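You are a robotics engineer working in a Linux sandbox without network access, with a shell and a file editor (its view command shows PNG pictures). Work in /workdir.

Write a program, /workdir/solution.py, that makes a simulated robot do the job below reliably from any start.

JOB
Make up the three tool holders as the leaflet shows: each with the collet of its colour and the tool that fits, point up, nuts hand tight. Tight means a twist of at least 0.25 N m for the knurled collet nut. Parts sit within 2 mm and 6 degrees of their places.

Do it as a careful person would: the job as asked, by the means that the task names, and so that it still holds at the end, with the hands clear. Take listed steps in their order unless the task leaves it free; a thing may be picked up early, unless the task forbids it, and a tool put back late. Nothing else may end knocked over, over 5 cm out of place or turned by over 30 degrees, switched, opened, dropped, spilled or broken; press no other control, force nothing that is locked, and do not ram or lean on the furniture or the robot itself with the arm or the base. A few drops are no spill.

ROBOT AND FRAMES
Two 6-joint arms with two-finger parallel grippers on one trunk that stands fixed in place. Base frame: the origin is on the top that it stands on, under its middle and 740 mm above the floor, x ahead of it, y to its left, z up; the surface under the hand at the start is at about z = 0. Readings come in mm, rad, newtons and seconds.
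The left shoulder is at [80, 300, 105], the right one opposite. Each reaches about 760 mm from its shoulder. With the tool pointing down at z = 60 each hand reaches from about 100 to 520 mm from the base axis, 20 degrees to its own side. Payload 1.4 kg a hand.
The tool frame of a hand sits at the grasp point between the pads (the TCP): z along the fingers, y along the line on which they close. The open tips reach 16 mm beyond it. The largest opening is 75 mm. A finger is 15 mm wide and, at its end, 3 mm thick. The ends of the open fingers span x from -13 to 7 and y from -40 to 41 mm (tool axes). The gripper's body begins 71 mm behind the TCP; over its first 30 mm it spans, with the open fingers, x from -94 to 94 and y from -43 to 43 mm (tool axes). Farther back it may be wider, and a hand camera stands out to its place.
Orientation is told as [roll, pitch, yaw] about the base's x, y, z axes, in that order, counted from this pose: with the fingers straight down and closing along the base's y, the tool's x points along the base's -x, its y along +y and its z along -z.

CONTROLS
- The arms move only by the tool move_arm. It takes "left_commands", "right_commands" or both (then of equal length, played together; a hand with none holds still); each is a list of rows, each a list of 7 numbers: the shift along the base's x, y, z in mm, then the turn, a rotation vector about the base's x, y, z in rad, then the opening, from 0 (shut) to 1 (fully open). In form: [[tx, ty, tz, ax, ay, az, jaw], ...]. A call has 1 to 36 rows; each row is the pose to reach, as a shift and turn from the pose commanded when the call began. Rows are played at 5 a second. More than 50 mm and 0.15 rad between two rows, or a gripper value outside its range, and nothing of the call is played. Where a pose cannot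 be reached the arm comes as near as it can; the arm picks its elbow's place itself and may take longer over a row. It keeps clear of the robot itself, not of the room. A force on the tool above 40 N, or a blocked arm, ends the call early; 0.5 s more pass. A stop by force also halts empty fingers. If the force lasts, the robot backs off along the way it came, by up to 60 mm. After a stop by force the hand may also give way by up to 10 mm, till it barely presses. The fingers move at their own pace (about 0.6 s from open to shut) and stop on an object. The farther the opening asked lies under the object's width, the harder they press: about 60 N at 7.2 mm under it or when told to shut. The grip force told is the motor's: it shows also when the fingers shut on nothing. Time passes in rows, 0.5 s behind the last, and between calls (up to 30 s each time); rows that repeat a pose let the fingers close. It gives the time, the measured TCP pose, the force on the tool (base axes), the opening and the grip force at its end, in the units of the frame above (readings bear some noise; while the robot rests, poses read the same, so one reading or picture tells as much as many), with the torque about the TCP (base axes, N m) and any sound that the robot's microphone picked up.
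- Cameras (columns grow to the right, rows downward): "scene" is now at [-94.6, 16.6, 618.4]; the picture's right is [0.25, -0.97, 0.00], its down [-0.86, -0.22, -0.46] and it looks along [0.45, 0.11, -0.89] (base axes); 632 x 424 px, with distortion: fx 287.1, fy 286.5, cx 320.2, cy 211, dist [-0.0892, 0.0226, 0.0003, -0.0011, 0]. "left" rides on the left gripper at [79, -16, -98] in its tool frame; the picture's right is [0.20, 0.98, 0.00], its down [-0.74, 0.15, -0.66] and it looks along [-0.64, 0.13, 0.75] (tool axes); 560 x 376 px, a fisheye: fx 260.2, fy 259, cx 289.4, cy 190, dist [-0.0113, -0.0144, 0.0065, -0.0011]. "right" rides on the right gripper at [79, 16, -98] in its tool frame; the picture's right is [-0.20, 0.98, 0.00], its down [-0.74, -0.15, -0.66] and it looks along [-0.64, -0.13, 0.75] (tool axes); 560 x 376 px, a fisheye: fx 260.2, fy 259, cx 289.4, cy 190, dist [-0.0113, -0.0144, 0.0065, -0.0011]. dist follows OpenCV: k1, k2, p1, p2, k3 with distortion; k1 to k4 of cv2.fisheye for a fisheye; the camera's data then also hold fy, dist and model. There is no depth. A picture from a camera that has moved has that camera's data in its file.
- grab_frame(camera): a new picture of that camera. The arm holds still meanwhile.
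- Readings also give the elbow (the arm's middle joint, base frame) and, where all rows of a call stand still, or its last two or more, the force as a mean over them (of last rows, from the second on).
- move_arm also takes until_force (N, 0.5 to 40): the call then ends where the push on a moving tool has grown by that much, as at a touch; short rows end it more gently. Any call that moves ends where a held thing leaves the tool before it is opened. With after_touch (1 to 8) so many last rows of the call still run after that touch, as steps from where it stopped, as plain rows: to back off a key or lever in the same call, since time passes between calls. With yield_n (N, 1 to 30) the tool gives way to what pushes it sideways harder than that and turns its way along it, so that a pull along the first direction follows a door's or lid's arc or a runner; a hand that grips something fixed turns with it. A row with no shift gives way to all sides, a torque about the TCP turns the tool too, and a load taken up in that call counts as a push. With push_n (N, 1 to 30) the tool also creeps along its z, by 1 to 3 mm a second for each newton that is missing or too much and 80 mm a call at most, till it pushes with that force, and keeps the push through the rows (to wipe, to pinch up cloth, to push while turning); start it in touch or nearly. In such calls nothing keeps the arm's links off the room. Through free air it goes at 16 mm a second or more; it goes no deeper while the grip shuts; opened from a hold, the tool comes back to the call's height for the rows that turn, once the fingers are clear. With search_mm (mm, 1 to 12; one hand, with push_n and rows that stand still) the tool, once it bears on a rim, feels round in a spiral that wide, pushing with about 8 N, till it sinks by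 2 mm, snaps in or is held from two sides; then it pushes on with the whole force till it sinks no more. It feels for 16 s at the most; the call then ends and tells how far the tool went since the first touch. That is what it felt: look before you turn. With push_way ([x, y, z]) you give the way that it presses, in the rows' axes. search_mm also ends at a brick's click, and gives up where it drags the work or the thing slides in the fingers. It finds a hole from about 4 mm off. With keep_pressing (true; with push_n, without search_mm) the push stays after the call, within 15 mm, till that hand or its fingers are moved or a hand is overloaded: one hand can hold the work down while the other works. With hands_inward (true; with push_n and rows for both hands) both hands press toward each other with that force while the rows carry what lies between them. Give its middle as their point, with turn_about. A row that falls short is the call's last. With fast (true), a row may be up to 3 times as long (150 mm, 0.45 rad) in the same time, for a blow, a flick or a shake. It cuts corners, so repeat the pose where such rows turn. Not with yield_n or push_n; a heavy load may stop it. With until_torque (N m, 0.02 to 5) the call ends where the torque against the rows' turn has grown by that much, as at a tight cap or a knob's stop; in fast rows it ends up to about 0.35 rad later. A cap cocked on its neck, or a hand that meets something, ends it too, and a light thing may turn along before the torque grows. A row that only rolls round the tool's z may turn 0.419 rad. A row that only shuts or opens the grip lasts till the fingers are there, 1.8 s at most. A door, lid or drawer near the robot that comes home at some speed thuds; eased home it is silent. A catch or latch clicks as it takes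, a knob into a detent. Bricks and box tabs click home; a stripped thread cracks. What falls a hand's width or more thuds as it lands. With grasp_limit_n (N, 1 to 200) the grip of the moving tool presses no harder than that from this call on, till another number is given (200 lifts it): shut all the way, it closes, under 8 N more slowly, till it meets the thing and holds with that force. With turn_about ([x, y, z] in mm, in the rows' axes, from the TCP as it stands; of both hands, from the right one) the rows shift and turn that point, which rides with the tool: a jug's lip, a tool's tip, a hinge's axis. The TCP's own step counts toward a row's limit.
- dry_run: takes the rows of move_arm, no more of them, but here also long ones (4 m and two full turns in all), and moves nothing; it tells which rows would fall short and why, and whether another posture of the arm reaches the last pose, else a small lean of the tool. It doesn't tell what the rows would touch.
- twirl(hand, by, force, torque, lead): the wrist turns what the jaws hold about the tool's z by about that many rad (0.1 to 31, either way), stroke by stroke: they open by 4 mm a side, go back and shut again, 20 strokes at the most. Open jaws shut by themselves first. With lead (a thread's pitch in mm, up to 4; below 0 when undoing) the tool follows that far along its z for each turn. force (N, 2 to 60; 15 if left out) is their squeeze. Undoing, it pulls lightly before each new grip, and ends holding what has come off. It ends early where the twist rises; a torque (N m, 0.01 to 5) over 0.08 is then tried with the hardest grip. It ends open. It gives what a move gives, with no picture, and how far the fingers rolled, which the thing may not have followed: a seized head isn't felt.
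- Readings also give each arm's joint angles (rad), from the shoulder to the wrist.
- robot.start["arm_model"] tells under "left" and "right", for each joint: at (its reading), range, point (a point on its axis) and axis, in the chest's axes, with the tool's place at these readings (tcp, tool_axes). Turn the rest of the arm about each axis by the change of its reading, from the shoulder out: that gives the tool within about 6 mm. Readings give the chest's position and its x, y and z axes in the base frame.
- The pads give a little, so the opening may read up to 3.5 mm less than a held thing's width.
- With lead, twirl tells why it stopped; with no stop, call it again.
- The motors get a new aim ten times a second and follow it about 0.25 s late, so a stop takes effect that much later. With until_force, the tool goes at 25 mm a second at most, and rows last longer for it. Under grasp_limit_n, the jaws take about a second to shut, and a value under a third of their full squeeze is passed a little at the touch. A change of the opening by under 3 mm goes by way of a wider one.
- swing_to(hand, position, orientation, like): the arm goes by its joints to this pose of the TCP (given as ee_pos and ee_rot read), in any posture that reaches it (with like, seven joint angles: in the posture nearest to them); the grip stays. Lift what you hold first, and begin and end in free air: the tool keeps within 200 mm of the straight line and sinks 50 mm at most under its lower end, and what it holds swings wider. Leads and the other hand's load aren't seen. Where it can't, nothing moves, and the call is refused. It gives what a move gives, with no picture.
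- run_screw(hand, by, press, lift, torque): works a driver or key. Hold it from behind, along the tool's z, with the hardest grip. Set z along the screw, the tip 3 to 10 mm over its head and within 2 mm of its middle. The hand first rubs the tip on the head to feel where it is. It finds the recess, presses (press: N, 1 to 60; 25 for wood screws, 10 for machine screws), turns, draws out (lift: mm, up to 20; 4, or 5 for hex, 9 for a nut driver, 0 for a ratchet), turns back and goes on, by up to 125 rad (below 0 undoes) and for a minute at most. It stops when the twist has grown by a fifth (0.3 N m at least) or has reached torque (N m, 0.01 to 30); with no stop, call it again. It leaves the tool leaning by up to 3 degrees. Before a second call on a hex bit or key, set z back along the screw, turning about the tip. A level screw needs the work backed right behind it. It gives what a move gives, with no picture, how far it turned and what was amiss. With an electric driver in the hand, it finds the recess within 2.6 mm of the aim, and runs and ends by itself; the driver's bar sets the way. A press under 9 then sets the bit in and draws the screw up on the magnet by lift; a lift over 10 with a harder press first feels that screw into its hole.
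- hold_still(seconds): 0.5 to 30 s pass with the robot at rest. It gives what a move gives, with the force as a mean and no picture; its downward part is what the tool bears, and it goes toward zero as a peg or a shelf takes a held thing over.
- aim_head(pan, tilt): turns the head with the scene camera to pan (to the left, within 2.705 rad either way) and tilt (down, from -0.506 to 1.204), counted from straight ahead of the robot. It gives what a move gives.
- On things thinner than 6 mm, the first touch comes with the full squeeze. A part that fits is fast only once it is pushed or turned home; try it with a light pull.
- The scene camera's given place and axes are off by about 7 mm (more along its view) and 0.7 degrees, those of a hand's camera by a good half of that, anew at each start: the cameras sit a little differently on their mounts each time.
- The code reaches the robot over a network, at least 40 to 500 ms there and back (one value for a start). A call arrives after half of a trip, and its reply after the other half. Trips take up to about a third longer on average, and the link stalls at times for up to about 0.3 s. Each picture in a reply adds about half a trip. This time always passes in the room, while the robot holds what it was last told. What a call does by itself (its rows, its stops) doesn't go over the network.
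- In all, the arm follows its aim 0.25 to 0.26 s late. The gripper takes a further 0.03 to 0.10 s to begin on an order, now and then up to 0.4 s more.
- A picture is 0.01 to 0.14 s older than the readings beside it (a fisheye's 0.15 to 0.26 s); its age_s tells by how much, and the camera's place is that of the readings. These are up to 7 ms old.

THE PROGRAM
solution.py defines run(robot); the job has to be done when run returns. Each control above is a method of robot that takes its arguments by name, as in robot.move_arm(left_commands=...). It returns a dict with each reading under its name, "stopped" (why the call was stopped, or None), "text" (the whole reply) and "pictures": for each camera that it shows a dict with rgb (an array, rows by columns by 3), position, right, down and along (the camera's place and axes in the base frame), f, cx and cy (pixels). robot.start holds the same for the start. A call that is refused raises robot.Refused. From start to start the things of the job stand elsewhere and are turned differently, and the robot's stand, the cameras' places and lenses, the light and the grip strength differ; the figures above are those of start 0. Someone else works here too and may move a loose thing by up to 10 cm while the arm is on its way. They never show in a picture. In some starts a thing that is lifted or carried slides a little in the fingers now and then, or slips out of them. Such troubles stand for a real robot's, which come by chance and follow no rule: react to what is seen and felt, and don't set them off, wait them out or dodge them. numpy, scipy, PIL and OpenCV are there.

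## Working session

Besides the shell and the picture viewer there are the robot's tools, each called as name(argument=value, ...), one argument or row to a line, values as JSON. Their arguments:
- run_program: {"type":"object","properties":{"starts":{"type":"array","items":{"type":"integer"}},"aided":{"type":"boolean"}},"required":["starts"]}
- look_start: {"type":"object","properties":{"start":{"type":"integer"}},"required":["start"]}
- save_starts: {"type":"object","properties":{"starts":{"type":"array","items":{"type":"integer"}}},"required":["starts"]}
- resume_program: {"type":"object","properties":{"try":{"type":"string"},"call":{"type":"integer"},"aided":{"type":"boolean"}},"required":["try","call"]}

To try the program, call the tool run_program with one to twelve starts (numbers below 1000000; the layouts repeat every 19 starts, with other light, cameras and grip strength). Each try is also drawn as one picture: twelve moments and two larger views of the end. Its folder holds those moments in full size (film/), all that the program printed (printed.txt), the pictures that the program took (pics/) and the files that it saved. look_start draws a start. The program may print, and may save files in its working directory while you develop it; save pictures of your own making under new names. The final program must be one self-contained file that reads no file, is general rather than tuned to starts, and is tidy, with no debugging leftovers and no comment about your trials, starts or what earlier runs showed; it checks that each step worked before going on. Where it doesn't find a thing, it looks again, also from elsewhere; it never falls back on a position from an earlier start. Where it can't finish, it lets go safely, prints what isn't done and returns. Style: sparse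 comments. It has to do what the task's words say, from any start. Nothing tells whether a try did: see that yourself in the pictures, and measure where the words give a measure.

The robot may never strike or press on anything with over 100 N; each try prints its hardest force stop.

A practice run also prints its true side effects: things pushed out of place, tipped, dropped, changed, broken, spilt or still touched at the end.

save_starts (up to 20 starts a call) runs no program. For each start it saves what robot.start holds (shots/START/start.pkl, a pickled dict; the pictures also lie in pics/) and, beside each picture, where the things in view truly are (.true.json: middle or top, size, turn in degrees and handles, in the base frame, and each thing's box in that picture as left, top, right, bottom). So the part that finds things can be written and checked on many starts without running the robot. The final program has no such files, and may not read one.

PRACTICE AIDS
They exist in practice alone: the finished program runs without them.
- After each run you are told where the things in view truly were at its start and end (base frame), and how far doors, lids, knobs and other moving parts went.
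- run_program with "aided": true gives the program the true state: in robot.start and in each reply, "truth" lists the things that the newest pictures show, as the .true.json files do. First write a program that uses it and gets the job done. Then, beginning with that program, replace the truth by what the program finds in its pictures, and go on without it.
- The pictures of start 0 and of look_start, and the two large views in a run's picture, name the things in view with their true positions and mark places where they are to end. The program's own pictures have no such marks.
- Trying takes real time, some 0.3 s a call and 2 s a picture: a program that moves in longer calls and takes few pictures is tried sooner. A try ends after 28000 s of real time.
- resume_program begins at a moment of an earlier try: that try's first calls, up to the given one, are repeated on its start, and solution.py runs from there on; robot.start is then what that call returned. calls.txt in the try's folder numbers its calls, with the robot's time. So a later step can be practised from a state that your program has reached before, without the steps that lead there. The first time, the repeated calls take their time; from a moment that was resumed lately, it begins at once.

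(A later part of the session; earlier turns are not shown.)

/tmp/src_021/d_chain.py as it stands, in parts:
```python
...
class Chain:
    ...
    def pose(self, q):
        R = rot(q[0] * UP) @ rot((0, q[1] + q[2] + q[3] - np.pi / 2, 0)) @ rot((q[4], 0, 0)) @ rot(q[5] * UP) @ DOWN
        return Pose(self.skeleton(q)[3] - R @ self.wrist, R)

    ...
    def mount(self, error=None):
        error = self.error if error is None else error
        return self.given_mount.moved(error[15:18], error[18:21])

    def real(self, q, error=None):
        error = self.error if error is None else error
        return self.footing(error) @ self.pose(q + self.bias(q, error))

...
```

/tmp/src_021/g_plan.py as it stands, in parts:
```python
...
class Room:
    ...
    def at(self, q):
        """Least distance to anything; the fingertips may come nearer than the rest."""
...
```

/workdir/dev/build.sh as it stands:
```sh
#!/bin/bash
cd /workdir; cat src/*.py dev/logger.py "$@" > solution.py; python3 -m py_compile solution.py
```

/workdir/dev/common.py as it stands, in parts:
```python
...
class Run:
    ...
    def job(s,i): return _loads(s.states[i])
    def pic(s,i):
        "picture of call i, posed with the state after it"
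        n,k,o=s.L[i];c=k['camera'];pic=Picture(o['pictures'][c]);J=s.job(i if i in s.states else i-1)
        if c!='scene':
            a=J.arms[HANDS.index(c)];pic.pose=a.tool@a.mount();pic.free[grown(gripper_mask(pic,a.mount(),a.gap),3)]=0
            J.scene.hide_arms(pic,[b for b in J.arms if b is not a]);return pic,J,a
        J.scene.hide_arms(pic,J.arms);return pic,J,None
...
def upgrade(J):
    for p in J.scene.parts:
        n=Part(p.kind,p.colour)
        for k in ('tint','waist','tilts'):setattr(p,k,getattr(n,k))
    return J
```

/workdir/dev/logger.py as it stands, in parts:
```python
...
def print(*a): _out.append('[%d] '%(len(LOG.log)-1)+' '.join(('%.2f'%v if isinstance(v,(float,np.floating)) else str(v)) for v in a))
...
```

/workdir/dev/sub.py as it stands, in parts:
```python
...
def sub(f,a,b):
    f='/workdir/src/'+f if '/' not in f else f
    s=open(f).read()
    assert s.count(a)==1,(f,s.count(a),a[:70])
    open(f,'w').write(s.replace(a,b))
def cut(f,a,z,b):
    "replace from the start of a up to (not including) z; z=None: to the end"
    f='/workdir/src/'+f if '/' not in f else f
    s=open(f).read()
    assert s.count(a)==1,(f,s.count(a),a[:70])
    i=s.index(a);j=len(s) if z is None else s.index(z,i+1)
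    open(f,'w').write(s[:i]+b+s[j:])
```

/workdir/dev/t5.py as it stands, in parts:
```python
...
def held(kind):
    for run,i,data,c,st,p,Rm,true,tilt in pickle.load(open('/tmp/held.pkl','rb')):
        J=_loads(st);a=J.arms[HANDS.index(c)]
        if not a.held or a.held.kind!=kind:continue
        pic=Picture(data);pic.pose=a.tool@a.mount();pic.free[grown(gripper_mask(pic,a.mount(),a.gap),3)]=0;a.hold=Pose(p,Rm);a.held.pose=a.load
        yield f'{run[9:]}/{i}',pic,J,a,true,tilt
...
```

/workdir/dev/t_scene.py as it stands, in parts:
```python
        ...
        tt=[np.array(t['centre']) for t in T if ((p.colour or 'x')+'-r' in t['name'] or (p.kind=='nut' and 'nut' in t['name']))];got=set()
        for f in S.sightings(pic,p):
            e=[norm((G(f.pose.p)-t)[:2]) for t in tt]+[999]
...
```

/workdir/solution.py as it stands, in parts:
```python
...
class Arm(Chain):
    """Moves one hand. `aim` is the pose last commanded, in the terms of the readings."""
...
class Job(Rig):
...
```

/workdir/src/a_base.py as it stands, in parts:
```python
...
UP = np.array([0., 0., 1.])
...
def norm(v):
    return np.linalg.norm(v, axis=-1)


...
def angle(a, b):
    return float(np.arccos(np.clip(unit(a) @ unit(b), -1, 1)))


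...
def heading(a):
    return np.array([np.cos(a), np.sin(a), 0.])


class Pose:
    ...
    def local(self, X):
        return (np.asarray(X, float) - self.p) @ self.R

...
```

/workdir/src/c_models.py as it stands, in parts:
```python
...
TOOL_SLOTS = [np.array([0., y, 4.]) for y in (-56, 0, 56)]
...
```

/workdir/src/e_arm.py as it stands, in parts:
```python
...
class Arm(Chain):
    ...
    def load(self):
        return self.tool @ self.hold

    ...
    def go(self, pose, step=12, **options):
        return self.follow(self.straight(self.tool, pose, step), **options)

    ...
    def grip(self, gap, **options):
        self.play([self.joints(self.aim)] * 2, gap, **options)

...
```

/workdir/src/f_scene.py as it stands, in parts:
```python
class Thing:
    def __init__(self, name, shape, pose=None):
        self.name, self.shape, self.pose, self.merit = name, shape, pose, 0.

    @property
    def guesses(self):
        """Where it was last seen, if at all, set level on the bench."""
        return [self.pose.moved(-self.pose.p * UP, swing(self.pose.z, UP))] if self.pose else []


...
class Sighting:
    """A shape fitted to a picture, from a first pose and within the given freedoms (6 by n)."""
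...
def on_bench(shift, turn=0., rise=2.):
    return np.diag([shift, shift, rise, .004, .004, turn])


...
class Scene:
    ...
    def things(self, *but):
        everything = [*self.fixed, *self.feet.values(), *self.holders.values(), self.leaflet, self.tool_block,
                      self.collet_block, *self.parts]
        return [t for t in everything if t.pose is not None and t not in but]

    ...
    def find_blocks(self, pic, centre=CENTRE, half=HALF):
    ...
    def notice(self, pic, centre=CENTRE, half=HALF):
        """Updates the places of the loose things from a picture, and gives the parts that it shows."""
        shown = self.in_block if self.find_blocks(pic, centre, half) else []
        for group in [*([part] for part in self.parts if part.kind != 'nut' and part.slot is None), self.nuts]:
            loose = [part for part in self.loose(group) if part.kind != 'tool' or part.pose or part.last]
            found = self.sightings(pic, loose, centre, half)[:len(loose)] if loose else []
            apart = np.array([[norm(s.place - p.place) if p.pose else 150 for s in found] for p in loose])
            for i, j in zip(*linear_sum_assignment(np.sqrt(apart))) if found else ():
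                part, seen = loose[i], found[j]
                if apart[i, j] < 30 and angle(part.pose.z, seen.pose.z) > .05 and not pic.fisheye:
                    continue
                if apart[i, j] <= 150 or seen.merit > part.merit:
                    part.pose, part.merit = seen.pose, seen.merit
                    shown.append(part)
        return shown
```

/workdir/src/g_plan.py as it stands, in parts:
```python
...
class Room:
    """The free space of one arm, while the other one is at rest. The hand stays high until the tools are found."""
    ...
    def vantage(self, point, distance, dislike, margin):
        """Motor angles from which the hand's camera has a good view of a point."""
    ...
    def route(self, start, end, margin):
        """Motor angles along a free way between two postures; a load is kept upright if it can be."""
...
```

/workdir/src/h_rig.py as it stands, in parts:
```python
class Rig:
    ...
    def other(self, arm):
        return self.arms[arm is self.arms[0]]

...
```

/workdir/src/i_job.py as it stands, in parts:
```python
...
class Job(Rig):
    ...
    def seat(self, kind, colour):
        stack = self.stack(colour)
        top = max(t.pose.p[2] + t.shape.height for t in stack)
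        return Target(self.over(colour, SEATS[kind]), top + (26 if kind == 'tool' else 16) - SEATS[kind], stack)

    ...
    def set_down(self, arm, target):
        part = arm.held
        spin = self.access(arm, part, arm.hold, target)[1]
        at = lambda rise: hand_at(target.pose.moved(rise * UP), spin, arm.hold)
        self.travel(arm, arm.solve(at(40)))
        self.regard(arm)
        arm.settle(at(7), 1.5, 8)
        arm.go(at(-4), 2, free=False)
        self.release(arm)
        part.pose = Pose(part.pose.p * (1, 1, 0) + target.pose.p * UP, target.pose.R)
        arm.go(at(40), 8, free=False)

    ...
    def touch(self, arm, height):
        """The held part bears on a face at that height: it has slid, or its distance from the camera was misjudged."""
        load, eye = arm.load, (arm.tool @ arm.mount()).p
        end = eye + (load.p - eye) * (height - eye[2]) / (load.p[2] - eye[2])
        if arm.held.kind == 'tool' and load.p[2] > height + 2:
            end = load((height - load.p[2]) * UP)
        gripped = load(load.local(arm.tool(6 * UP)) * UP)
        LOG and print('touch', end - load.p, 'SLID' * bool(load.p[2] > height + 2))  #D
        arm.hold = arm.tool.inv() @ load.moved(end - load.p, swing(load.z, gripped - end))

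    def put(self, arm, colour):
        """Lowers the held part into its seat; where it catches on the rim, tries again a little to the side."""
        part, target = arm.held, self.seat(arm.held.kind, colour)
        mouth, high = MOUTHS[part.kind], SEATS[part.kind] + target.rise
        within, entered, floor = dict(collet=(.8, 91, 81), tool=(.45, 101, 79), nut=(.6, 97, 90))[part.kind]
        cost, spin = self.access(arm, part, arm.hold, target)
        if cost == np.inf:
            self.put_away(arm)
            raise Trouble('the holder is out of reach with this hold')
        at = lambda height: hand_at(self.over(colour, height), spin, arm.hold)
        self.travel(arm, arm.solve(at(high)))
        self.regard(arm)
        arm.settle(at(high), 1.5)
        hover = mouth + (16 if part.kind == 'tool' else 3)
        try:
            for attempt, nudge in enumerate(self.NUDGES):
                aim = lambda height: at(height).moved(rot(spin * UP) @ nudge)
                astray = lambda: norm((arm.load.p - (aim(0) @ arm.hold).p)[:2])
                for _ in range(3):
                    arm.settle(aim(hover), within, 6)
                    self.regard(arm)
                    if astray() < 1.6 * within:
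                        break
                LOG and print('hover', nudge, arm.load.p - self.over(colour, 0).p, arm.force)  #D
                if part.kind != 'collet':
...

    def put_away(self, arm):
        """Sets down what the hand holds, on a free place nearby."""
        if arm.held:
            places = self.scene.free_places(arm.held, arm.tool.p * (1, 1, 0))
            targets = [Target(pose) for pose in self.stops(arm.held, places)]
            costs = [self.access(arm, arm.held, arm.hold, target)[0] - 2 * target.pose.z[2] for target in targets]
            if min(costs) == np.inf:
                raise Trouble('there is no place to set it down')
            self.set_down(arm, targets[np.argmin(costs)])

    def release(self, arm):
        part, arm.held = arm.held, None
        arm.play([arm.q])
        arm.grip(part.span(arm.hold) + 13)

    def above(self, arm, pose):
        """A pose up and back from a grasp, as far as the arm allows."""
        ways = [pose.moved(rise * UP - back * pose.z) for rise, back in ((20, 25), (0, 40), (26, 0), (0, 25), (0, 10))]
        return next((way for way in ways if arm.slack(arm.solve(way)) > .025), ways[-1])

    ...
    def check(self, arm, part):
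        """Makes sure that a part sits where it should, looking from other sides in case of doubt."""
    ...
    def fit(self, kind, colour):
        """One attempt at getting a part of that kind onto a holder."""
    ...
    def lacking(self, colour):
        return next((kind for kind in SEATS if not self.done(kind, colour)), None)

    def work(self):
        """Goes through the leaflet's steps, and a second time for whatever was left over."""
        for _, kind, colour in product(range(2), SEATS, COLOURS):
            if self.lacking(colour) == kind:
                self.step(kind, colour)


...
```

```bash
cd /workdir && cat > /tmp/e.py <<'E'
import sys;sys.path.insert(0,'dev')
from sub import *
f='f_scene.py'
sub(f,"""    @property
    def in_block(self):""",'''    def find_in_slots(self, pic, tool):
        """Looks whether a lost tool has dropped into a slot right under it."""
        for slot, place in enumerate(self.tool_block.pose(TOOL_SLOTS)):
            if norm((place - tool.last.p)[:2]) < 50 and all(other.slot != slot for other in self.in_block):
                seen = Sighting(pic, tool.shape, Pose(place), on_bench(.4, rise=.05), self.things())
                if seen.score > (.33 if tool.tint == 'pale' else .5) and seen.fit.count > 12:
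                    tool.slot, tool.pose = slot, seen.pose

    @property
    def in_block(self):''')
sub(f,"""        shown = self.in_block if self.find_blocks(pic, centre, half) else []
""","""        shown = []
        if self.find_blocks(pic, centre, half):
            for tool in self.tools.values():
                if pic.fisheye and tool.last and not tool.pose:
                    self.find_in_slots(pic, tool)
            shown = self.in_block
""")
sub(f,"""if part.kind != 'tool' or part.pose or part.last]""","""if part.kind != 'tool' or part.last and pic.fisheye]""")
f='i_job.py'
sub(f,"""        part.pose = Pose(part.pose.p * (1, 1, 0) + target.pose.p * UP, target.pose.R)
""","""        part.pose = part.last = Pose(part.pose.p * (1, 1, 0) + target.pose.p * UP, target.pose.R)
""")
cut(f,"    def put(self","        mouth, high =",'''    def put(self, arm, colour):
        part, target = arm.held, self.seat(arm.held.kind, colour)
        try:
            self.insert(arm, colour, target)
            self.release(arm)
        except Trouble:
            if part.pose or norm((part.last.p - target.pose.p)[:2]) > 40:
                raise
            arm.grip(part.width + 13)  # it may have dropped into place
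        part.pose, part.holder = target.pose, colour
        arm.go(self.above(arm, arm.tool), 8, free=False)
        self.check(arm, part)

    def insert(self, arm, colour, target):
        """Lowers the held part into its seat; where it catches on the rim, tries again a little to the side."""
        part = arm.held
''')
cut(f,"        self.release(arm)\n        part.pose, part.holder = target.pose, colour\n","\n    def put_away","")
sub(f,"""        if arm.held.kind == 'tool' and load.p[2] > height + 2:
""","""        if arm.held.kind == 'tool' and load.p[2] > height + 2 or angle(eye - load.p, UP) > 1.2:
""")
sub(f,"""            if self.lacking(colour) == kind:
""","""            if self.lacking(colour) == kind:
                self.scene.ghosts.clear()
""")
E
python3 /tmp/e.py; cat dev/smoke.py | head -60; cat dev/state.py; cat > /tmp/a.py <<'E'
exec(open('dev/common.py').read())
R=Run('021_start16')
J=upgrade(R.job(20));a=J.arms[1]
import time;t=time.time()
for r,h in ((160,.7),(120,.7),(130,0),(160,1.5),(230,-1.1)):
  pt=a.base*(1,1,0)+r*heading(-h)+15*UP
  room=Room(J.scene,a,75)
  try:
    q=room.vantage(pt,210,lambda q,e:0,25);print(q,room.at(q),a.real(q).p,(a.real(q)@a.mount()).local(pt),time.time()-t)
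    p=room.route(a.q,q,25);print(len(p))
  except Trouble as e:print(e)
E
python3 /tmp/a.py
```

```text
# replays the vision steps of a logged try through the current code, to catch crashes
exec(open('/workdir/dev/common.py').read())
class Flutes:pass
R=Run('019_start28')
for i in (34,36,150,152,273,275):
    if R.L[i][0]!='grab_frame' or R.L[i][1]['camera']=='scene':continue
    pic,J,a=R.pic(i)
    if a.held:
        J.look=lambda arm:pic;h=a.hold.p;J.regard(a);print(i,a.held.name,a.hold.p-h)
        if a.held.kind=='tool':
            for d in (1,8):h=a.hold;J.touch(a,a.load.p[2]-d);print((h.inv()@a.hold).p,angle(h.z,a.hold.z))
# state.py run call  -> /tmp/state.py to be added to a build
import sys,glob,pickle,base64
ex,st=pickle.load(open(sorted(glob.glob(f'/workdir/runs/{sys.argv[1]}*'))[0]+'/extra.pkl','rb'))
open('/tmp/state.py','w').write('_STATE=%r\n'%base64.b64encode(st[int(sys.argv[2])]))
[-1.5  -0.33  1.84  0.11 -0.    0.39] 29.707401886219856 [  74.34 -450.89  133.13] [119.47 -88.12 208.86] 0.8535513877868652
8
[-1.56 -0.37  1.86  0.13 -0.    0.65] 31.182678279900827 [  56.04 -446.54  133.13] [119.48 -88.12 208.86] 1.6253278255462646
8
[-0.69 -0.34  1.85  0.12 -0.    0.62] 36.69711971699411 [ 177.39 -417.47  133.13] [119.48 -88.12 208.86] 2.4522907733917236
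23
[-0.87 -0.41  1.89  0.14 -0.   -0.25] 30.115728170989826 [ 166.74 -389.95  133.13] [-110.47  -51.27  239.93] 3.382424831390381
19
[ 1.17 -0.08  1.54  0.16  0.01  0.01] 55.53075774235526 [ 157.08 -117.32  158.68] [  6.65 -78.44 250.65] 3.9586737155914307
63
```

```bash
cd /workdir && cat > dev/x_slip.py <<'E'

# practice only: lets parts fall early in their first travel, and leaves out the tightening
_play=Arm.play;_fell=set();_rng=[]
_P=dict(collet=1.,tool=.45,nut=.8)
def _play2(s,path,gap=None,**o):
    if not _rng:_rng.append(np.random.default_rng(int(abs(s.robot.start['left_ee_pos'][2]*1000+s.robot.start['right_ee_pos'][0]*10))+_SEED))
    r=_rng[0]
    if s.held and id(s.held) not in _fell and len(path)>4 and norm(s.pose(path[-1]).p[:2]-s.aim.p[:2])>30:
        _fell.add(id(s.held))
        if r.random()<_P[s.held.kind]:
            part=s.held;n=min(int(r.integers(0,6)),len(path))
            if n:_play(s,path[:n])
            s.held=None;s.grip(part.width+12);s.held=part;print('DROP',part.name,n,s.load.p)
            s.grip(0)
    return _play(s,path,gap,**o)
Arm.play=_play2
Job.tighten=lambda s,nut:s.tight.add(nut.holder)
_SEED=0
E
dev/build.sh dev/x_slip.py; python3 -m pyflakes solution.py 2>/dev/null | head; sed -i 's/S.sightings(pic,p)/S.sightings(pic,[p])/' dev/t_scene.py; python3 dev/t_scene.py 2>&1 | tail -32 | cut -c1-170
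```

```text
0 fix [ 9. -4.] ryb 6 2 1 1 miss blue [209. 451.] (hidden) 2.6
1 fix [-3.  4.] ryb 0 - 0 - 2.6
2 fix [-2.  0.] ryb 0 - 1 - 2.6
3 fix [3. 4.] ryb 3 - 1 - 2.2
4 fix [-8.  1.] ryb 8 - 0 - 2.2
5 fix [0. 4.] ryb 0 - 1 - miss dark [ 511. -363.] (hidden) 2.1
6 fix [2. 8.] ryb 1 0 0 1 2.1
7 fix [ 5. -1.] ryb 2 - 0 - 2.7
8 fix [-4.  6.] ryb 2 - 0 - 3.7
9 fix [13. -4.] ryb 1 - 1 - 2.7
10 fix [ 2. -2.] ryb 1 - 0 - miss yellow [515. 291.] (hidden) 2.1
11 fix [  6. -11.] ryb 6 - 1 - 2.2
12 fix [0. 0.] ryb 3 0 - 0 miss dark [425. 585.] (hidden) 2.9
13 fix [6. 8.] ryb 6 - 1 - 2.4
14 fix [0. 6.] ryb 2 - 0 - 2.0
15 fix [ -3. -14.] ryb 1 - 1 - miss dark [218. -94.] miss dark [ 401. -435.] (hidden) 2.5
16 fix [27. -3.] ryb 9 - 1 - 2.8
17 fix [-5. -8.] ryb 0 - 0 - 3.7
18 fix [-3.  0.] ryb 1 - 0 - 2.7
[[  0.61   0.6    0.81  12.6   16.42   0.04]
 [  0.66   0.76   0.87  38.34  25.36   0.24]
 [  0.78   0.85   0.97  69.06  34.35   0.92]
 [  0.89   0.94   0.98 127.82  49.56   2.37]
 [  0.91   0.96   0.98 177.32  54.81   3.55]]
```

run_program(
  starts=[16,63,0,1,2,3,4,6,7,10,12,15],
  aided=true,
)

```text
start 16: the program ran to its end; ended at 1150 s after 635 calls; force stops 0; side effects: none; picture: runs/022_start16/film.png
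truly, at the start (base frame, mm): red-ringed collet middle [426.0, -172.0, 17.0], turned -149.0 degrees; thin end mill middle [142.0, -480.0, 37.0], turned -97.0 degrees; yellow-ringed collet middle [438.0, -49.0, 17.0], turned -155.0 degrees; blue-ringed collet middle [538.0, 57.0, 17.0], turned -25.0 degrees; thick end mill middle [149.0, -424.0, 46.0], turned -97.0 degrees; knurled collet nut middle [167.0, 40.0, 11.0], turned -83.0 degrees; knurled collet nut middle [191.0, -56.0, 11.0], turned 77.0 degrees; knurled collet nut middle [400.0, -315.0, 11.0], turned -109.0 degrees; collet block middle [285.0, 140.0, 9.0], turned -90.0 degrees; leaflet middle [601.0, -208.0, 133.0], turned -99.0 degrees; tool block middle [149.0, -424.0, 13.0], turned -97.0 degrees; magnifying glass middle [670.0, 310.0, 9.0], turned -70.0 degrees
truly, at the end (base frame, mm): red-ringed collet middle [310.0, -50.0, 94.0], turned -114.0 degrees; thin end mill middle [310.0, -50.0, 110.0], turned 59.0 degrees; spotting drill middle [310.0, -151.0, 114.0], turned 5.0 degrees; blue-ringed collet middle [310.0, -250.0, 94.0], turned -3.0 degrees; thick end mill middle [273.0, -464.0, 6.0], turned -43.0 degrees; knurled collet nut middle [310.0, -50.0, 106.0], turned -61.0 degrees; knurled collet nut middle [310.0, -150.0, 106.0], turned 53.0 degrees; knurled collet nut middle [400.0, -315.0, 11.0], turned -109.0 degrees; tool block middle [148.0, -424.0, 13.0], turned -97.0 degrees
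[41] TROUBLE collet red it stands elsewhere
[60] TROUBLE collet red it slipped out of the fingers
[105] TROUBLE collet yellow it slipped out of the fingers
[183] TROUBLE collet blue it slipped out of the fingers
[265] TROUBLE tool yellow it slipped out of the fingers
[331] TROUBLE tool blue it slipped out of the fingers
[347] TROUBLE tool blue it is not where it was
[372] TROUBLE tool blue it is not where it was
[435] TROUBLE tool blue the tool for the blue holder is nowhere to be seen
[450] TROUBLE nut red it slipped out of the fingers
[499] TROUBLE nut yellow it slipped out of the fingers
[546] TROUBLE tool blue it is not where it was
[571] TROUBLE tool blue it is not where it was
[634] TROUBLE tool blue the tool for the blue holder is nowhere to be seen
[635] Not done: the blue holder, from its tool on (the tool for the blue holder is nowhere to be seen).

start 63: the program ran to its end; ended at 953 s after 465 calls; force stops 0; side effects: none; picture: runs/022_start63/film.png
truly, at the start (base frame, mm): red-ringed collet middle [438.0, -41.0, 17.0], turned -42.0 degrees; thin end mill middle [245.0, -621.0, 37.0], turned -84.0 degrees; yellow-ringed collet middle [407.0, 25.0, 17.0], turned 171.0 degrees; spotting drill middle [234.0, -510.0, 41.0], turned -84.0 degrees; blue-ringed collet middle [164.0, 46.0, 17.0], turned -100.0 degrees; thick end mill middle [240.0, -565.0, 46.0], turned -84.0 degrees; knurled collet nut middle [368.0, -77.0, 11.0], turned -106.0 degrees; knurled collet nut middle [160.0, -255.0, 11.0], turned 26.0 degrees; knurled collet nut middle [74.0, -565.0, 11.0], turned 76.0 degrees; leaflet middle [586.0, -370.0, 133.0], turned -94.0 degrees; magnifying glass middle [620.0, 210.0, 9.0], turned -70.0 degrees; collet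 block middle [235.0, 40.0, 9.0], turned -90.0 degrees; tool block middle [240.0, -565.0, 13.0], turned -84.0 degrees
truly, at the end (base frame, mm): red-ringed collet middle [260.0, -150.0, 94.0], turned -1.0 degrees; thin end mill middle [260.0, -151.0, 110.0], turned -13.0 degrees; yellow-ringed collet middle [260.0, -250.0, 94.0], turned -101.0 degrees; spotting drill middle [260.0, -251.0, 114.0], turned -13.0 degrees; thick end mill middle [260.0, -350.0, 119.0], turned -36.0 degrees; knurled collet nut middle [260.0, -150.0, 106.0], turned -72.0 degrees; knurled collet nut middle [160.0, -255.0, 11.0], turned 26.0 degrees; knurled collet nut middle [260.0, -350.0, 106.0], turned 157.0 degrees; tool block middle [240.0, -565.0, 13.0], turned -84.0 degrees
[36] TROUBLE collet red it slipped out of the fingers
[39] TROUBLE collet red it is not where it was
[42] TROUBLE collet red it is not where it was
[113] TROUBLE collet yellow it slipped out of the fingers
[167] TROUBLE collet blue it slipped out of the fingers
[215] TROUBLE tool red it slipped out of the fingers
[340] TROUBLE nut red it slipped out of the fingers
[366] TROUBLE nut yellow it is out of reach
[367] TROUBLE nut yellow it is out of reach
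[368] TROUBLE nut yellow it is out of reach
[373] TROUBLE nut yellow it is not where it was
[392] TROUBLE nut yellow it slipped out of the fingers
[396] TROUBLE nut yellow it is not where it was
[411] TROUBLE nut yellow it slipped out of the fingers
[415] TROUBLE nut yellow it is not where it was
[444] TROUBLE nut yellow it is out of reach
[445] TROUBLE nut yellow it is out of reach
[446] TROUBLE nut yellow it is out of reach
[450] TROUBLE n

start 0: the program ran to its end; ended at 1309 s after 938 calls; force stops 0; side effects: none; picture: runs/022_start0/film.png
truly, at the start (base frame, mm): red-ringed collet middle [178.0, 63.0, 17.0], turned 145.0 degrees; thin end mill middle [344.0, -225.0, 37.0], turned -109.0 degrees; yellow-ringed collet middle [199.0, 171.0, 17.0], turned -92.0 degrees; spotting drill middle [380.0, -120.0, 41.0], turned -109.0 degrees; blue-ringed collet middle [209.0, 451.0, 17.0], turned 116.0 degrees; thick end mill middle [362.0, -172.0, 46.0], turned -109.0 degrees; knurled collet nut middle [186.0, 238.0, 11.0], turned -74.0 degrees; knurled collet nut middle [424.0, 83.0, 11.0], turned -154.0 degrees; knurled collet nut middle [205.0, -57.0, 11.0], turned -43.0 degrees; tool block middle [362.0, -172.0, 13.0], turned -109.0 degrees; collet block middle [285.0, 390.0, 9.0], turned -90.0 degrees; leaflet middle [618.0, 186.0, 133.0], turned -90.0 degrees; calculator middle [670.0, -380.0, 10.0], turned -102.0 degrees; magnifying glass middle [670.0, 560.0, 9.0], turned -70.0 degrees
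truly, at the end (base frame, mm): thin end mill middle [310.0, 200.0, 110.0], turned 142.0 degrees; spotting drill middle [310.0, 101.0, 114.0], turned -109.0 degrees; blue-ringed collet middle [310.0, 0.0, 94.0], turned 25.0 degrees; thick end mill middle [354.0, -86.0, 42.0], turned -97.0 degrees; knurled collet nut middle [310.0, 200.0, 106.0], turned -148.0 degrees; knurled collet nut middle [310.0, 100.0, 106.0], turned 172.0 degrees; knurled collet nut middle [205.0, -57.0, 11.0], turned -43.0 degrees; collet block middle [285.0, 390.0, 9.0], turned -90.0 degrees
[34] TROUBLE collet red it slipped out of the fingers
[37] TROUBLE collet red it stands elsewhere
[79] TROUBLE collet yellow it slipped out of the fingers
[148] TROUBLE collet blue it slipped out of the fingers
[552] TROUBLE tool red it is not on the holder
[678] TROUBLE tool blue it slipped out of the fingers
[747] TROUBLE tool blue the tool for the blue holder is nowhere to be seen
[769] TROUBLE nut red it is not on the holder
[815] TROUBLE nut yellow it slipped out of the fingers
[937] TROUBLE tool blue the tool for the blue holder is nowhere to be seen
[938] Not done: the blue holder, from its tool on (the tool for the blue holder is nowhere to be seen).

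start 1: the program ran to its end; ended at 1254 s after 569 calls; force stops 0; side effects: none; picture: runs/022_start1/film.png
truly, at the start (base frame, mm): red-ringed collet middle [155.0, -57.0, 17.0], turned -158.0 degrees; thin end mill middle [217.0, -340.0, 37.0], turned -70.0 degrees; yellow-ringed collet middle [391.0, 65.0, 17.0], turned -151.0 degrees; spotting drill middle [180.0, -234.0, 41.0], turned -70.0 degrees; blue-ringed collet middle [395.0, -31.0, 17.0], turned 67.0 degrees; thick end mill middle [199.0, -287.0, 46.0], turned -70.0 degrees; knurled collet nut middle [540.0, 249.0, 11.0], turned -62.0 degrees; knurled collet nut middle [369.0, 256.0, 11.0], turned 27.0 degrees; knurled collet nut middle [382.0, -238.0, 11.0], turned 159.0 degrees; collet block middle [285.0, 190.0, 9.0], turned -90.0 degrees; tool block middle [199.0, -287.0, 13.0], turned -70.0 degrees; leaflet middle [600.0, -141.0, 133.0], turned -72.0 degrees; magnifying glass middle [670.0, 360.0, 9.0], turned -70.0 degrees; calculator middle [670.0, -580.0, 10.0], turned -102.0 degrees
truly, at the end (base frame, mm): red-ringed collet middle [310.0, 1.0, 94.0], turned 179.0 degrees; thin end mill middle [310.0, 1.0, 110.0], turned 27.0 degrees; yellow-ringed collet middle [370.0, 33.0, 12.0], turned 164.0 degrees; spotting drill middle [180.0, -234.0, 41.0], turned -70.0 degrees; thick end mill middle [310.0, -201.0, 119.0], turned 0.0 degrees; knurled collet nut middle [310.0, -200.0, 106.0], turned -121.0 degrees; knurled collet nut middle [310.0, 0.0, 106.0], turned -7.0 degrees; tool block middle [199.0, -287.0, 13.0], turned -70.0 degrees; collet block middle [285.0, 190.0, 9.0], turned -90.0 degrees
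[38] TROUBLE collet red it slipped out of the fingers
[89] TROUBLE collet yellow it slipped out of the fingers
[92] TROUBLE collet yellow it is out of reach
[95] TROUBLE collet yellow it stands elsewhere
[96] TROUBLE collet yellow it is out of reach
[101] TROUBLE collet yellow it is not where it was
[108] TROUBLE collet yellow it is out of reach
[125] TROUBLE collet yellow it is not where it was
[192] TROUBLE collet yellow the collet for the yellow holder is nowhere to be seen
[211] TROUBLE collet blue it slipped out of the fingers
[296] TROUBLE tool blue it slipped out of the fingers
[365] TROUBLE nut red it slipped out of the fingers
[414] TROUBLE nut blue it slipped out of the fingers
[481] TROUBLE collet yellow it is out of reach
[488] TROUBLE collet yellow it stands elsewhere
[489] TROUBLE collet yellow it is out of reach
[499] TROUBLE collet yellow it is not where it was
[568] TROU

start 2: the program ran to its end; ended at 1359 s after 575 calls; force stops 0; side effects: none; picture: runs/022_start2/film.png
truly, at the start (base frame, mm): red-ringed collet middle [384.0, 25.0, 17.0], turned 69.0 degrees; thin end mill middle [248.0, -485.0, 37.0], turned -125.0 degrees; yellow-ringed collet middle [193.0, -57.0, 17.0], turned 92.0 degrees; spotting drill middle [313.0, -393.0, 41.0], turned -125.0 degrees; blue-ringed collet middle [348.0, -179.0, 17.0], turned 15.0 degrees; thick end mill middle [281.0, -439.0, 46.0], turned -125.0 degrees; knurled collet nut middle [104.0, 107.0, 11.0], turned 95.0 degrees; knurled collet nut middle [111.0, -65.0, 11.0], turned -130.0 degrees; knurled collet nut middle [19.0, -452.0, 11.0], turned -58.0 degrees; leaflet middle [493.0, -267.0, 133.0], turned -90.0 degrees; tool block middle [281.0, -439.0, 13.0],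 turned -125.0 degrees; collet block middle [235.0, 140.0, 9.0], turned -90.0 degrees; magnifying glass middle [620.0, 310.0, 9.0], turned -70.0 degrees; calculator middle [620.0, -630.0, 10.0], turned -102.0 degrees
truly, at the end (base frame, mm): red-ringed collet middle [260.0, -50.0, 94.0], turned 26.0 degrees; thin end mill middle [310.0, -424.0, 30.0], turned 140.0 degrees; spotting drill middle [260.0, -150.0, 114.0], turned -53.0 degrees; thick end mill middle [260.0, -250.0, 119.0], turned -77.0 degrees; knurled collet nut middle [104.0, 107.0, 11.0], turned 95.0 degrees; knurled collet nut middle [260.0, -150.0, 106.0], turned -145.0 degrees; knurled collet nut middle [260.0, -250.0, 106.0], turned 87.0 degrees; tool block middle [281.0, -439.0, 13.0], turned -125.0 degrees
[39] TROUBLE collet red it slipped out of the fingers
[130] TROUBLE collet yellow it slipped out of the fingers
[179] TROUBLE collet blue it slipped out of the fingers
[223] TROUBLE tool red it slipped out of the fingers
[251] TROUBLE tool red it stands elsewhere
[252] TROUBLE tool red it is out of reach
[277] TROUBLE tool red it stands elsewhere
[278] TROUBLE tool red it is out of reach
[283] TROUBLE tool red it is out of reach
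[346] TROUBLE tool red the tool for the red holder is nowhere to be seen
[426] TROUBLE nut yellow it slipped out of the fingers
[481] TROUBLE tool red it is not where it was
[491] TROUBLE tool red it stands elsewhere
[494] TROUBLE tool red it is not where it was
[504] TROUBLE tool red it stands elsewhere
[507] TROUBLE tool red it is not where it was
[517] TROUBLE tool red it is not where it was
[545] TROUBLE tool red it is not where it was
[574] TROUBLE tool red

start 3: the program ran to its end; ended at 939 s after 524 calls; force stops 0; side effects: none; picture: runs/022_start3/film.png
truly, at the start (base frame, mm): red-ringed collet middle [398.0, 88.0, 17.0], turned 164.0 degrees; thin end mill middle [239.0, -465.0, 37.0], turned -55.0 degrees; yellow-ringed collet middle [283.0, 147.0, 17.0], turned -129.0 degrees; spotting drill middle [175.0, -373.0, 41.0], turned -55.0 degrees; blue-ringed collet middle [213.0, -159.0, 17.0], turned 52.0 degrees; thick end mill middle [207.0, -419.0, 46.0], turned -55.0 degrees; knurled collet nut middle [264.0, 292.0, 11.0], turned 52.0 degrees; knurled collet nut middle [350.0, 262.0, 11.0], turned 132.0 degrees; knurled collet nut middle [180.0, -74.0, 11.0], turned -174.0 degrees; tool block middle [207.0, -419.0, 13.0], turned -55.0 degrees; collet block middle [227.0, 96.0, 9.0], turned -105.0 degrees; magnifying glass middle [670.0, 360.0, 9.0], turned -70.0 degrees; leaflet middle [596.0, -43.0, 133.0], turned -99.0 degrees; calculator middle [670.0, -580.0, 10.0], turned -102.0 degrees
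truly, at the end (base frame, mm): red-ringed collet middle [310.0, 0.0, 94.0], turned 118.0 degrees; thin end mill middle [310.0, 0.0, 110.0], turned 55.0 degrees; yellow-ringed collet middle [310.0, -100.0, 94.0], turned -158.0 degrees; spotting drill middle [310.0, -100.0, 114.0], turned 46.0 degrees; blue-ringed collet middle [310.0, -200.0, 94.0], turned -154.0 degrees; thick end mill middle [310.0, -200.0, 119.0], turned 30.0 degrees; knurled collet nut middle [310.0, 0.0, 106.0], turned -4.0 degrees; knurled collet nut middle [310.0, -100.0, 106.0], turned 80.0 degrees; knurled collet nut middle [310.0, -200.0, 106.0], turned 149.0 degrees; tool block middle [206.0, -419.0, 13.0], turned -55.0 degrees
[37] TROUBLE collet red it slipped out of the fingers
[56] regard 0.57 [ 2.96 -0.03 -0.27] SLID err [-0.9 -3.   1.7] true [395, 126, 43] tilt 75
[107] TROUBLE collet yellow it slipped out of the fingers
[108] TROUBLE collet yellow it is out of reach
[109] TROUBLE collet yellow it is out of reach
[112] TROUBLE collet yellow it is not where it was
[132] TROUBLE collet yellow it slipped out of the fingers
[149] TROUBLE collet yellow it slipped out of the fingers
[212] TROUBLE collet blue it slipped out of the fingers
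[392] TROUBLE nut red it slipped out of the fingers
[438] TROUBLE nut yellow it slipped out of the fingers
[494] TROUBLE nut blue it slipped out of the fingers

start 4: the program ran to its end; ended at 1250 s after 604 calls; force stops 0; side effects: none; picture: runs/022_start4/film.png
truly, at the start (base frame, mm): red-ringed collet middle [96.0, 77.0, 17.0], turned 76.0 degrees; thin end mill middle [262.0, -448.0, 37.0], turned -125.0 degrees; yellow-ringed collet middle [428.0, 222.0, 17.0], turned 41.0 degrees; spotting drill middle [326.0, -356.0, 41.0], turned -125.0 degrees; blue-ringed collet middle [157.0, 79.0, 17.0], turned 6.0 degrees; thick end mill middle [294.0, -402.0, 46.0], turned -125.0 degrees; knurled collet nut middle [374.0, 54.0, 11.0], turned 179.0 degrees; knurled collet nut middle [320.0, 328.0, 11.0], turned 161.0 degrees; knurled collet nut middle [426.0, -166.0, 11.0], turned -111.0 degrees; tool block middle [294.0, -402.0, 13.0], turned -125.0 degrees; collet block middle [285.0, 190.0, 9.0], turned -90.0 degrees; magnifying glass middle [670.0, 360.0, 9.0], turned -70.0 degrees; leaflet middle [642.0, -107.0, 133.0], turned -105.0 degrees; calculator middle [670.0, -580.0, 10.0], turned -102.0 degrees
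truly, at the end (base frame, mm): thin end mill middle [309.0, -1.0, 110.0], turned -53.0 degrees; spotting drill middle [310.0, -100.0, 114.0], turned -53.0 degrees; blue-ringed collet middle [310.0, -200.0, 94.0], turned 124.0 degrees; thick end mill middle [328.0, -302.0, 42.0], turned -101.0 degrees; knurled collet nut middle [373.0, 52.0, 11.0], turned 179.0 degrees; knurled collet nut middle [310.0, 0.0, 106.0], turned 104.0 degrees; knurled collet nut middle [310.0, -100.0, 106.0], turned -134.0 degrees; tool block middle [294.0, -402.0, 13.0], turned -125.0 degrees
[39] TROUBLE collet red it slipped out of the fingers
[104] TROUBLE collet yellow it slipped out of the fingers
[130] touch [ 1.11 -0.88 -5.85] SLID
[136] regard 0.74 [-0.39  0.53  4.05] SLID err [ 0.3 -1.3 -1.4] true [310, -99, 125] tilt 4
[175] TROUBLE collet blue it slipped out of the fingers
[210] TROUBLE collet blue it stands elsewhere
[276] TROUBLE tool red it slipped out of the fingers
[375] TROUBLE tool blue it slipped out of the fingers
[440] TROUBLE tool blue the tool for the blue holder is nowhere to be seen
[458] TROUBLE nut red it slipped out of the fingers
[508] TROUBLE nut yellow it slipped out of the fingers
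[603] TROUBLE tool blue the tool for the blue holder is nowhere to be seen
[604] Not done: the blue holder, from its tool on (the tool for the blue holder is nowhere to be seen).

start 6: the program ran to its end; ended at 1652 s after 599 calls; force stops 0; side effects: none; picture: runs/022_start6/film.png
truly, at the start (base frame, mm): red-ringed collet middle [438.0, -41.0, 17.0], turned -42.0 degrees; thin end mill middle [245.0, -621.0, 37.0], turned -84.0 degrees; yellow-ringed collet middle [407.0, 25.0, 17.0], turned 171.0 degrees; spotting drill middle [234.0, -510.0, 41.0], turned -84.0 degrees; blue-ringed collet middle [164.0, 46.0, 17.0], turned -100.0 degrees; thick end mill middle [240.0, -565.0, 46.0], turned -84.0 degrees; knurled collet nut middle [368.0, -77.0, 11.0], turned -106.0 degrees; knurled collet nut middle [160.0, -255.0, 11.0], turned 26.0 degrees; knurled collet nut middle [74.0, -565.0, 11.0], turned 76.0 degrees; leaflet middle [586.0, -370.0, 133.0], turned -94.0 degrees; magnifying glass middle [620.0, 210.0, 9.0], turned -70.0 degrees; collet block middle [235.0, 40.0, 9.0], turned -90.0 degrees; tool block middle [240.0, -565.0, 13.0], turned -84.0 degrees
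truly, at the end (base frame, mm): red-ringed collet middle [261.0, -150.0, 94.0], turned 90.0 degrees; thin end mill middle [261.0, -150.0, 110.0], turned -129.0 degrees; yellow-ringed collet middle [260.0, -250.0, 94.0], turned -84.0 degrees; spotting drill middle [260.0, -250.0, 114.0], turned -12.0 degrees; blue-ringed collet middle [260.0, -350.0, 94.0], turned 104.0 degrees; thick end mill middle [123.0, -111.0, 6.0], turned 88.0 degrees; knurled collet nut middle [260.0, -150.0, 106.0], turned -80.0 degrees; knurled collet nut middle [160.0, -255.0, 11.0], turned 26.0 degrees; knurled collet nut middle [87.0, -551.0, 11.0], turned 77.0 degrees; tool block middle [240.0, -565.0, 13.0], turned -84.0 degrees
[37] TROUBLE collet red it slipped out of the fingers
[86] TROUBLE collet yellow it slipped out of the fingers
[141] TROUBLE collet blue it slipped out of the fingers
[189] TROUBLE tool red it slipped out of the fingers
[312] TROUBLE tool blue it slipped out of the fingers
[331] regard 0.30 [-0.22 -1.83  0.11] SLID err [-1.9  2.  -0.7] true [123, -107, 47] tilt 90
[338] TROUBLE tool blue out of reach
[342] TROUBLE tool blue out of reach
[346] TROUBLE tool blue it is not where it was
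[414] TROUBLE tool blue the tool for the blue holder is nowhere to be seen
[431] regard 0.58 [-1.72 -0.06  2.31] SLID err [0.9 1.  3.1] true [366, -79, 50] tilt 1
[448] TROUBLE nut yellow it is out of reach
[451] TROUBLE nut yellow out of reach
[453] TROUBLE nut yellow out of reach
[456] TROUBLE nut yellow it stands elsewhere
[457] TROUBLE nut yellow it is out of reach
[458] TROUBLE nut yellow it is out of re

start 7: the program ran to its end; ended at 667 s after 436 calls; force stops 0; side effects: none; picture: runs/022_start7/film.png
truly, at the start (base frame, mm): red-ringed collet middle [356.0, -169.0, 17.0], turned -76.0 degrees; thin end mill middle [124.0, -500.0, 37.0], turned -115.0 degrees; yellow-ringed collet middle [361.0, -81.0, 17.0], turned -119.0 degrees; blue-ringed collet middle [111.0, 48.0, 17.0], turned 50.0 degrees; thick end mill middle [148.0, -449.0, 46.0], turned -115.0 degrees; knurled collet nut middle [75.0, 157.0, 11.0], turned 131.0 degrees; knurled collet nut middle [129.0, -30.0, 11.0], turned -125.0 degrees; knurled collet nut middle [153.0, -181.0, 11.0], turned -113.0 degrees; collet block middle [235.0, 140.0, 9.0], turned -90.0 degrees; magnifying glass middle [620.0, 310.0, 9.0], turned -70.0 degrees; leaflet middle [545.0, -63.0, 133.0], turned -104.0 degrees; tool block middle [148.0, -449.0, 13.0], turned -115.0 degrees; calculator middle [620.0, -630.0, 10.0], turned -102.0 degrees
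truly, at the end (base frame, mm): red-ringed collet middle [260.0, -50.0, 94.0], turned 77.0 degrees; thin end mill middle [260.0, -50.0, 110.0], turned 17.0 degrees; spotting drill middle [260.0, -150.0, 114.0], turned 4.0 degrees; thick end mill middle [260.0, -250.0, 119.0], turned -6.0 degrees; knurled collet nut middle [260.0, -50.0, 106.0], turned 78.0 degrees; knurled collet nut middle [260.0, -150.0, 106.0], turned -143.0 degrees; knurled collet nut middle [260.0, -250.0, 106.0], turned -111.0 degrees; tool block middle [147.0, -449.0, 13.0], turned -115.0 degrees
[35] TROUBLE collet red it slipped out of the fingers
[38] TROUBLE collet red it stands elsewhere
[91] TROUBLE collet yellow it slipped out of the fingers
[138] TROUBLE collet blue it slipped out of the fingers
[308] TROUBLE nut red it slipped out of the fingers
[323] TROUBLE nut red it slipped out of the fingers
[397] TROUBLE nut blue it slipped out of the fingers

start 10: the program ran to its end; ended at 1136 s after 617 calls; force stops 0; side effects: none; picture: runs/022_start10/film.png
truly, at the start (base frame, mm): red-ringed collet middle [462.0, 38.0, 17.0], turned 27.0 degrees; thin end mill middle [168.0, -437.0, 37.0], turned -98.0 degrees; yellow-ringed collet middle [515.0, 291.0, 17.0], turned 77.0 degrees; spotting drill middle [184.0, -326.0, 41.0], turned -98.0 degrees; blue-ringed collet middle [104.0, 19.0, 17.0], turned 102.0 degrees; knurled collet nut middle [476.0, 123.0, 11.0], turned -50.0 degrees; knurled collet nut middle [557.0, 106.0, 11.0], turned -115.0 degrees; knurled collet nut middle [306.0, -376.0, 11.0], turned 135.0 degrees; leaflet middle [541.0, -212.0, 133.0], turned -86.0 degrees; collet block middle [285.0, 190.0, 9.0], turned -90.0 degrees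; tool block middle [176.0, -381.0, 13.0], turned -98.0 degrees; magnifying glass middle [670.0, 360.0, 9.0], turned -70.0 degrees; calculator middle [670.0, -580.0, 10.0], turned -102.0 degrees
truly, at the end (base frame, mm): thin end mill middle [309.0, 0.0, 110.0], turned -50.0 degrees; spotting drill middle [310.0, -100.0, 114.0], turned -16.0 degrees; blue-ringed collet middle [310.0, -201.0, 94.0], turned 150.0 degrees; thick end mill middle [247.0, -388.0, 6.0], turned -69.0 degrees; knurled collet nut middle [310.0, 0.0, 106.0], turned -74.0 degrees; knurled collet nut middle [310.0, -100.0, 106.0], turned -150.0 degrees; knurled collet nut middle [308.0, -376.0, 11.0], turned 133.0 degrees; tool block middle [175.0, -381.0, 13.0], turned -98.0 degrees
[42] TROUBLE collet red it slipped out of the fingers
[125] TROUBLE collet yellow it slipped out of the fingers
[128] TROUBLE collet yellow it stands elsewhere
[187] TROUBLE collet blue it slipped out of the fingers
[223] regard 0.45 [-2.83 -0.83 -0.71] SLID err [-0.2  1.4 -1.3] true [302, -194, 125] tilt 2
[333] TROUBLE tool blue it slipped out of the fingers
[346] TROUBLE tool blue it is not where it was
[391] TROUBLE tool blue it is out of reach
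[404] TROUBLE tool blue it is not where it was
[467] TROUBLE tool blue the tool for the blue holder is nowhere to be seen
[520] TROUBLE nut yellow it slipped out of the fingers
[616] TROUBLE tool blue the tool for the blue holder is nowhere to be seen
[617] Not done: the blue holder, from its tool on (the tool for the blue holder is nowhere to be seen).

start 12: the program ran to its end; ended at 976 s after 562 calls; force stops 0; side effects: none; picture: runs/022_start12/film.png
truly, at the start (base frame, mm): red-ringed collet middle [175.0, 90.0, 17.0], turned 32.0 degrees; thin end mill middle [140.0, -172.0, 37.0], turned -123.0 degrees; yellow-ringed collet middle [380.0, 295.0, 17.0], turned 55.0 degrees; spotting drill middle [201.0, -78.0, 41.0], turned -123.0 degrees; blue-ringed collet middle [58.0, 479.0, 17.0], turned 131.0 degrees; thick end mill middle [170.0, -125.0, 46.0], turned -123.0 degrees; knurled collet nut middle [425.0, 585.0, 11.0], turned -68.0 degrees; knurled collet nut middle [340.0, 180.0, 11.0], turned 143.0 degrees; knurled collet nut middle [385.0, -147.0, 11.0], turned -100.0 degrees; leaflet middle [566.0, 148.0, 133.0], turned -97.0 degrees; collet block middle [235.0, 440.0, 9.0], turned -90.0 degrees; calculator middle [620.0, -330.0, 10.0], turned -102.0 degrees; tool block middle [170.0, -125.0, 13.0], turned -123.0 degrees; magnifying glass middle [620.0, 610.0, 9.0], turned -70.0 degrees
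truly, at the end (base frame, mm): red-ringed collet middle [260.0, 250.0, 94.0], turned -80.0 degrees; thin end mill middle [260.0, 250.0, 110.0], turned -63.0 degrees; yellow-ringed collet middle [260.0, 150.0, 94.0], turned -52.0 degrees; spotting drill middle [260.0, 150.0, 114.0], turned 90.0 degrees; blue-ringed collet middle [260.0, 50.0, 94.0], turned -34.0 degrees; thick end mill middle [260.0, 50.0, 119.0], turned -99.0 degrees; knurled collet nut middle [260.0, 250.0, 106.0], turned -117.0 degrees; knurled collet nut middle [260.0, 150.0, 106.0], turned -157.0 degrees; knurled collet nut middle [260.0, 50.0, 106.0], turned -150.0 degrees; collet block middle [235.0, 440.0, 9.0], turned -90.0 degrees; locating pin middle [153.0, -875.0, 23.0], turned -90.0 degrees; valve body middle [20.0, -875.0, 10.0], turned -86.0 degrees; heel post middle [207.0, -875.0, 31.0], turned -90.0 degrees
[41] TROUBLE collet red it slipped out of the fingers
[92] TROUBLE collet yellow it slipped out of the fingers
[161] TROUBLE collet blue it slipped out of the fingers
[250] TROUBLE tool yellow it slipped out of the fingers
[370] TROUBLE nut red it slipped out of the fingers
[421] TROUBLE nut yellow it slipped out of the fingers
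[465] TROUBLE nut blue it slipped out of the fingers

start 15: the program ran to its end; ended at 1011 s after 598 calls; force stops 0; side effects: none; picture: runs/022_start15/film.png
truly, at the start (base frame, mm): red-ringed collet middle [393.0, -179.0, 17.0], turned -168.0 degrees; yellow-ringed collet middle [375.0, 207.0, 17.0], turned 29.0 degrees; spotting drill middle [158.0, -282.0, 41.0], turned -64.0 degrees; blue-ringed collet middle [460.0, 270.0, 17.0], turned -16.0 degrees; thick end mill middle [182.0, -332.0, 46.0], turned -64.0 degrees; knurled collet nut middle [406.0, -90.0, 11.0], turned 48.0 degrees; knurled collet nut middle [218.0, -94.0, 11.0], turned 149.0 degrees; knurled collet nut middle [401.0, -435.0, 11.0], turned -43.0 degrees; collet block middle [285.0, 190.0, 9.0], turned -90.0 degrees; tool block middle [182.0, -332.0, 13.0], turned -64.0 degrees; leaflet middle [623.0, -149.0, 133.0], turned -78.0 degrees; magnifying glass middle [670.0, 360.0, 9.0], turned -70.0 degrees; calculator middle [670.0, -580.0, 10.0], turned -102.0 degrees
truly, at the end (base frame, mm): thin end mill middle [310.0, 0.0, 110.0], turned 46.0 degrees; yellow-ringed collet middle [310.0, -100.0, 94.0], turned -125.0 degrees; spotting drill middle [151.0, -268.0, 31.0], turned -91.0 degrees; thick end mill middle [310.0, -200.0, 119.0], turned 21.0 degrees; knurled collet nut middle [310.0, 0.0, 106.0], turned 119.0 degrees; knurled collet nut middle [218.0, -94.0, 11.0], turned 149.0 degrees; knurled collet nut middle [310.0, -200.0, 106.0], turned -5.0 degrees; tool block middle [184.0, -332.0, 13.0], turned -62.0 degrees
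[36] TROUBLE collet red it slipped out of the fingers
[122] TROUBLE collet yellow it slipped out of the fingers
[170] TROUBLE collet blue it slipped out of the fingers
[210] regard 0.62 [ 2.69  0.16 -1.04] SLID err [-0.4  0.6 -0.5] true [305, -195, 127] tilt 7
[248] TROUBLE tool red it slipped out of the fingers
[317] TROUBLE tool yellow it slipped out of the fingers
[380] TROUBLE tool yellow the tool for the yellow holder is nowhere to be seen
[435] TROUBLE nut red it slipped out of the fingers
[504] TROUBLE nut blue it slipped out of the fingers
[597] TROUBLE tool yellow the tool for the yellow holder is nowhere to be seen
[598] Not done: the yellow holder, from its tool on (the tool for the yellow holder is nowhere to be seen).
```

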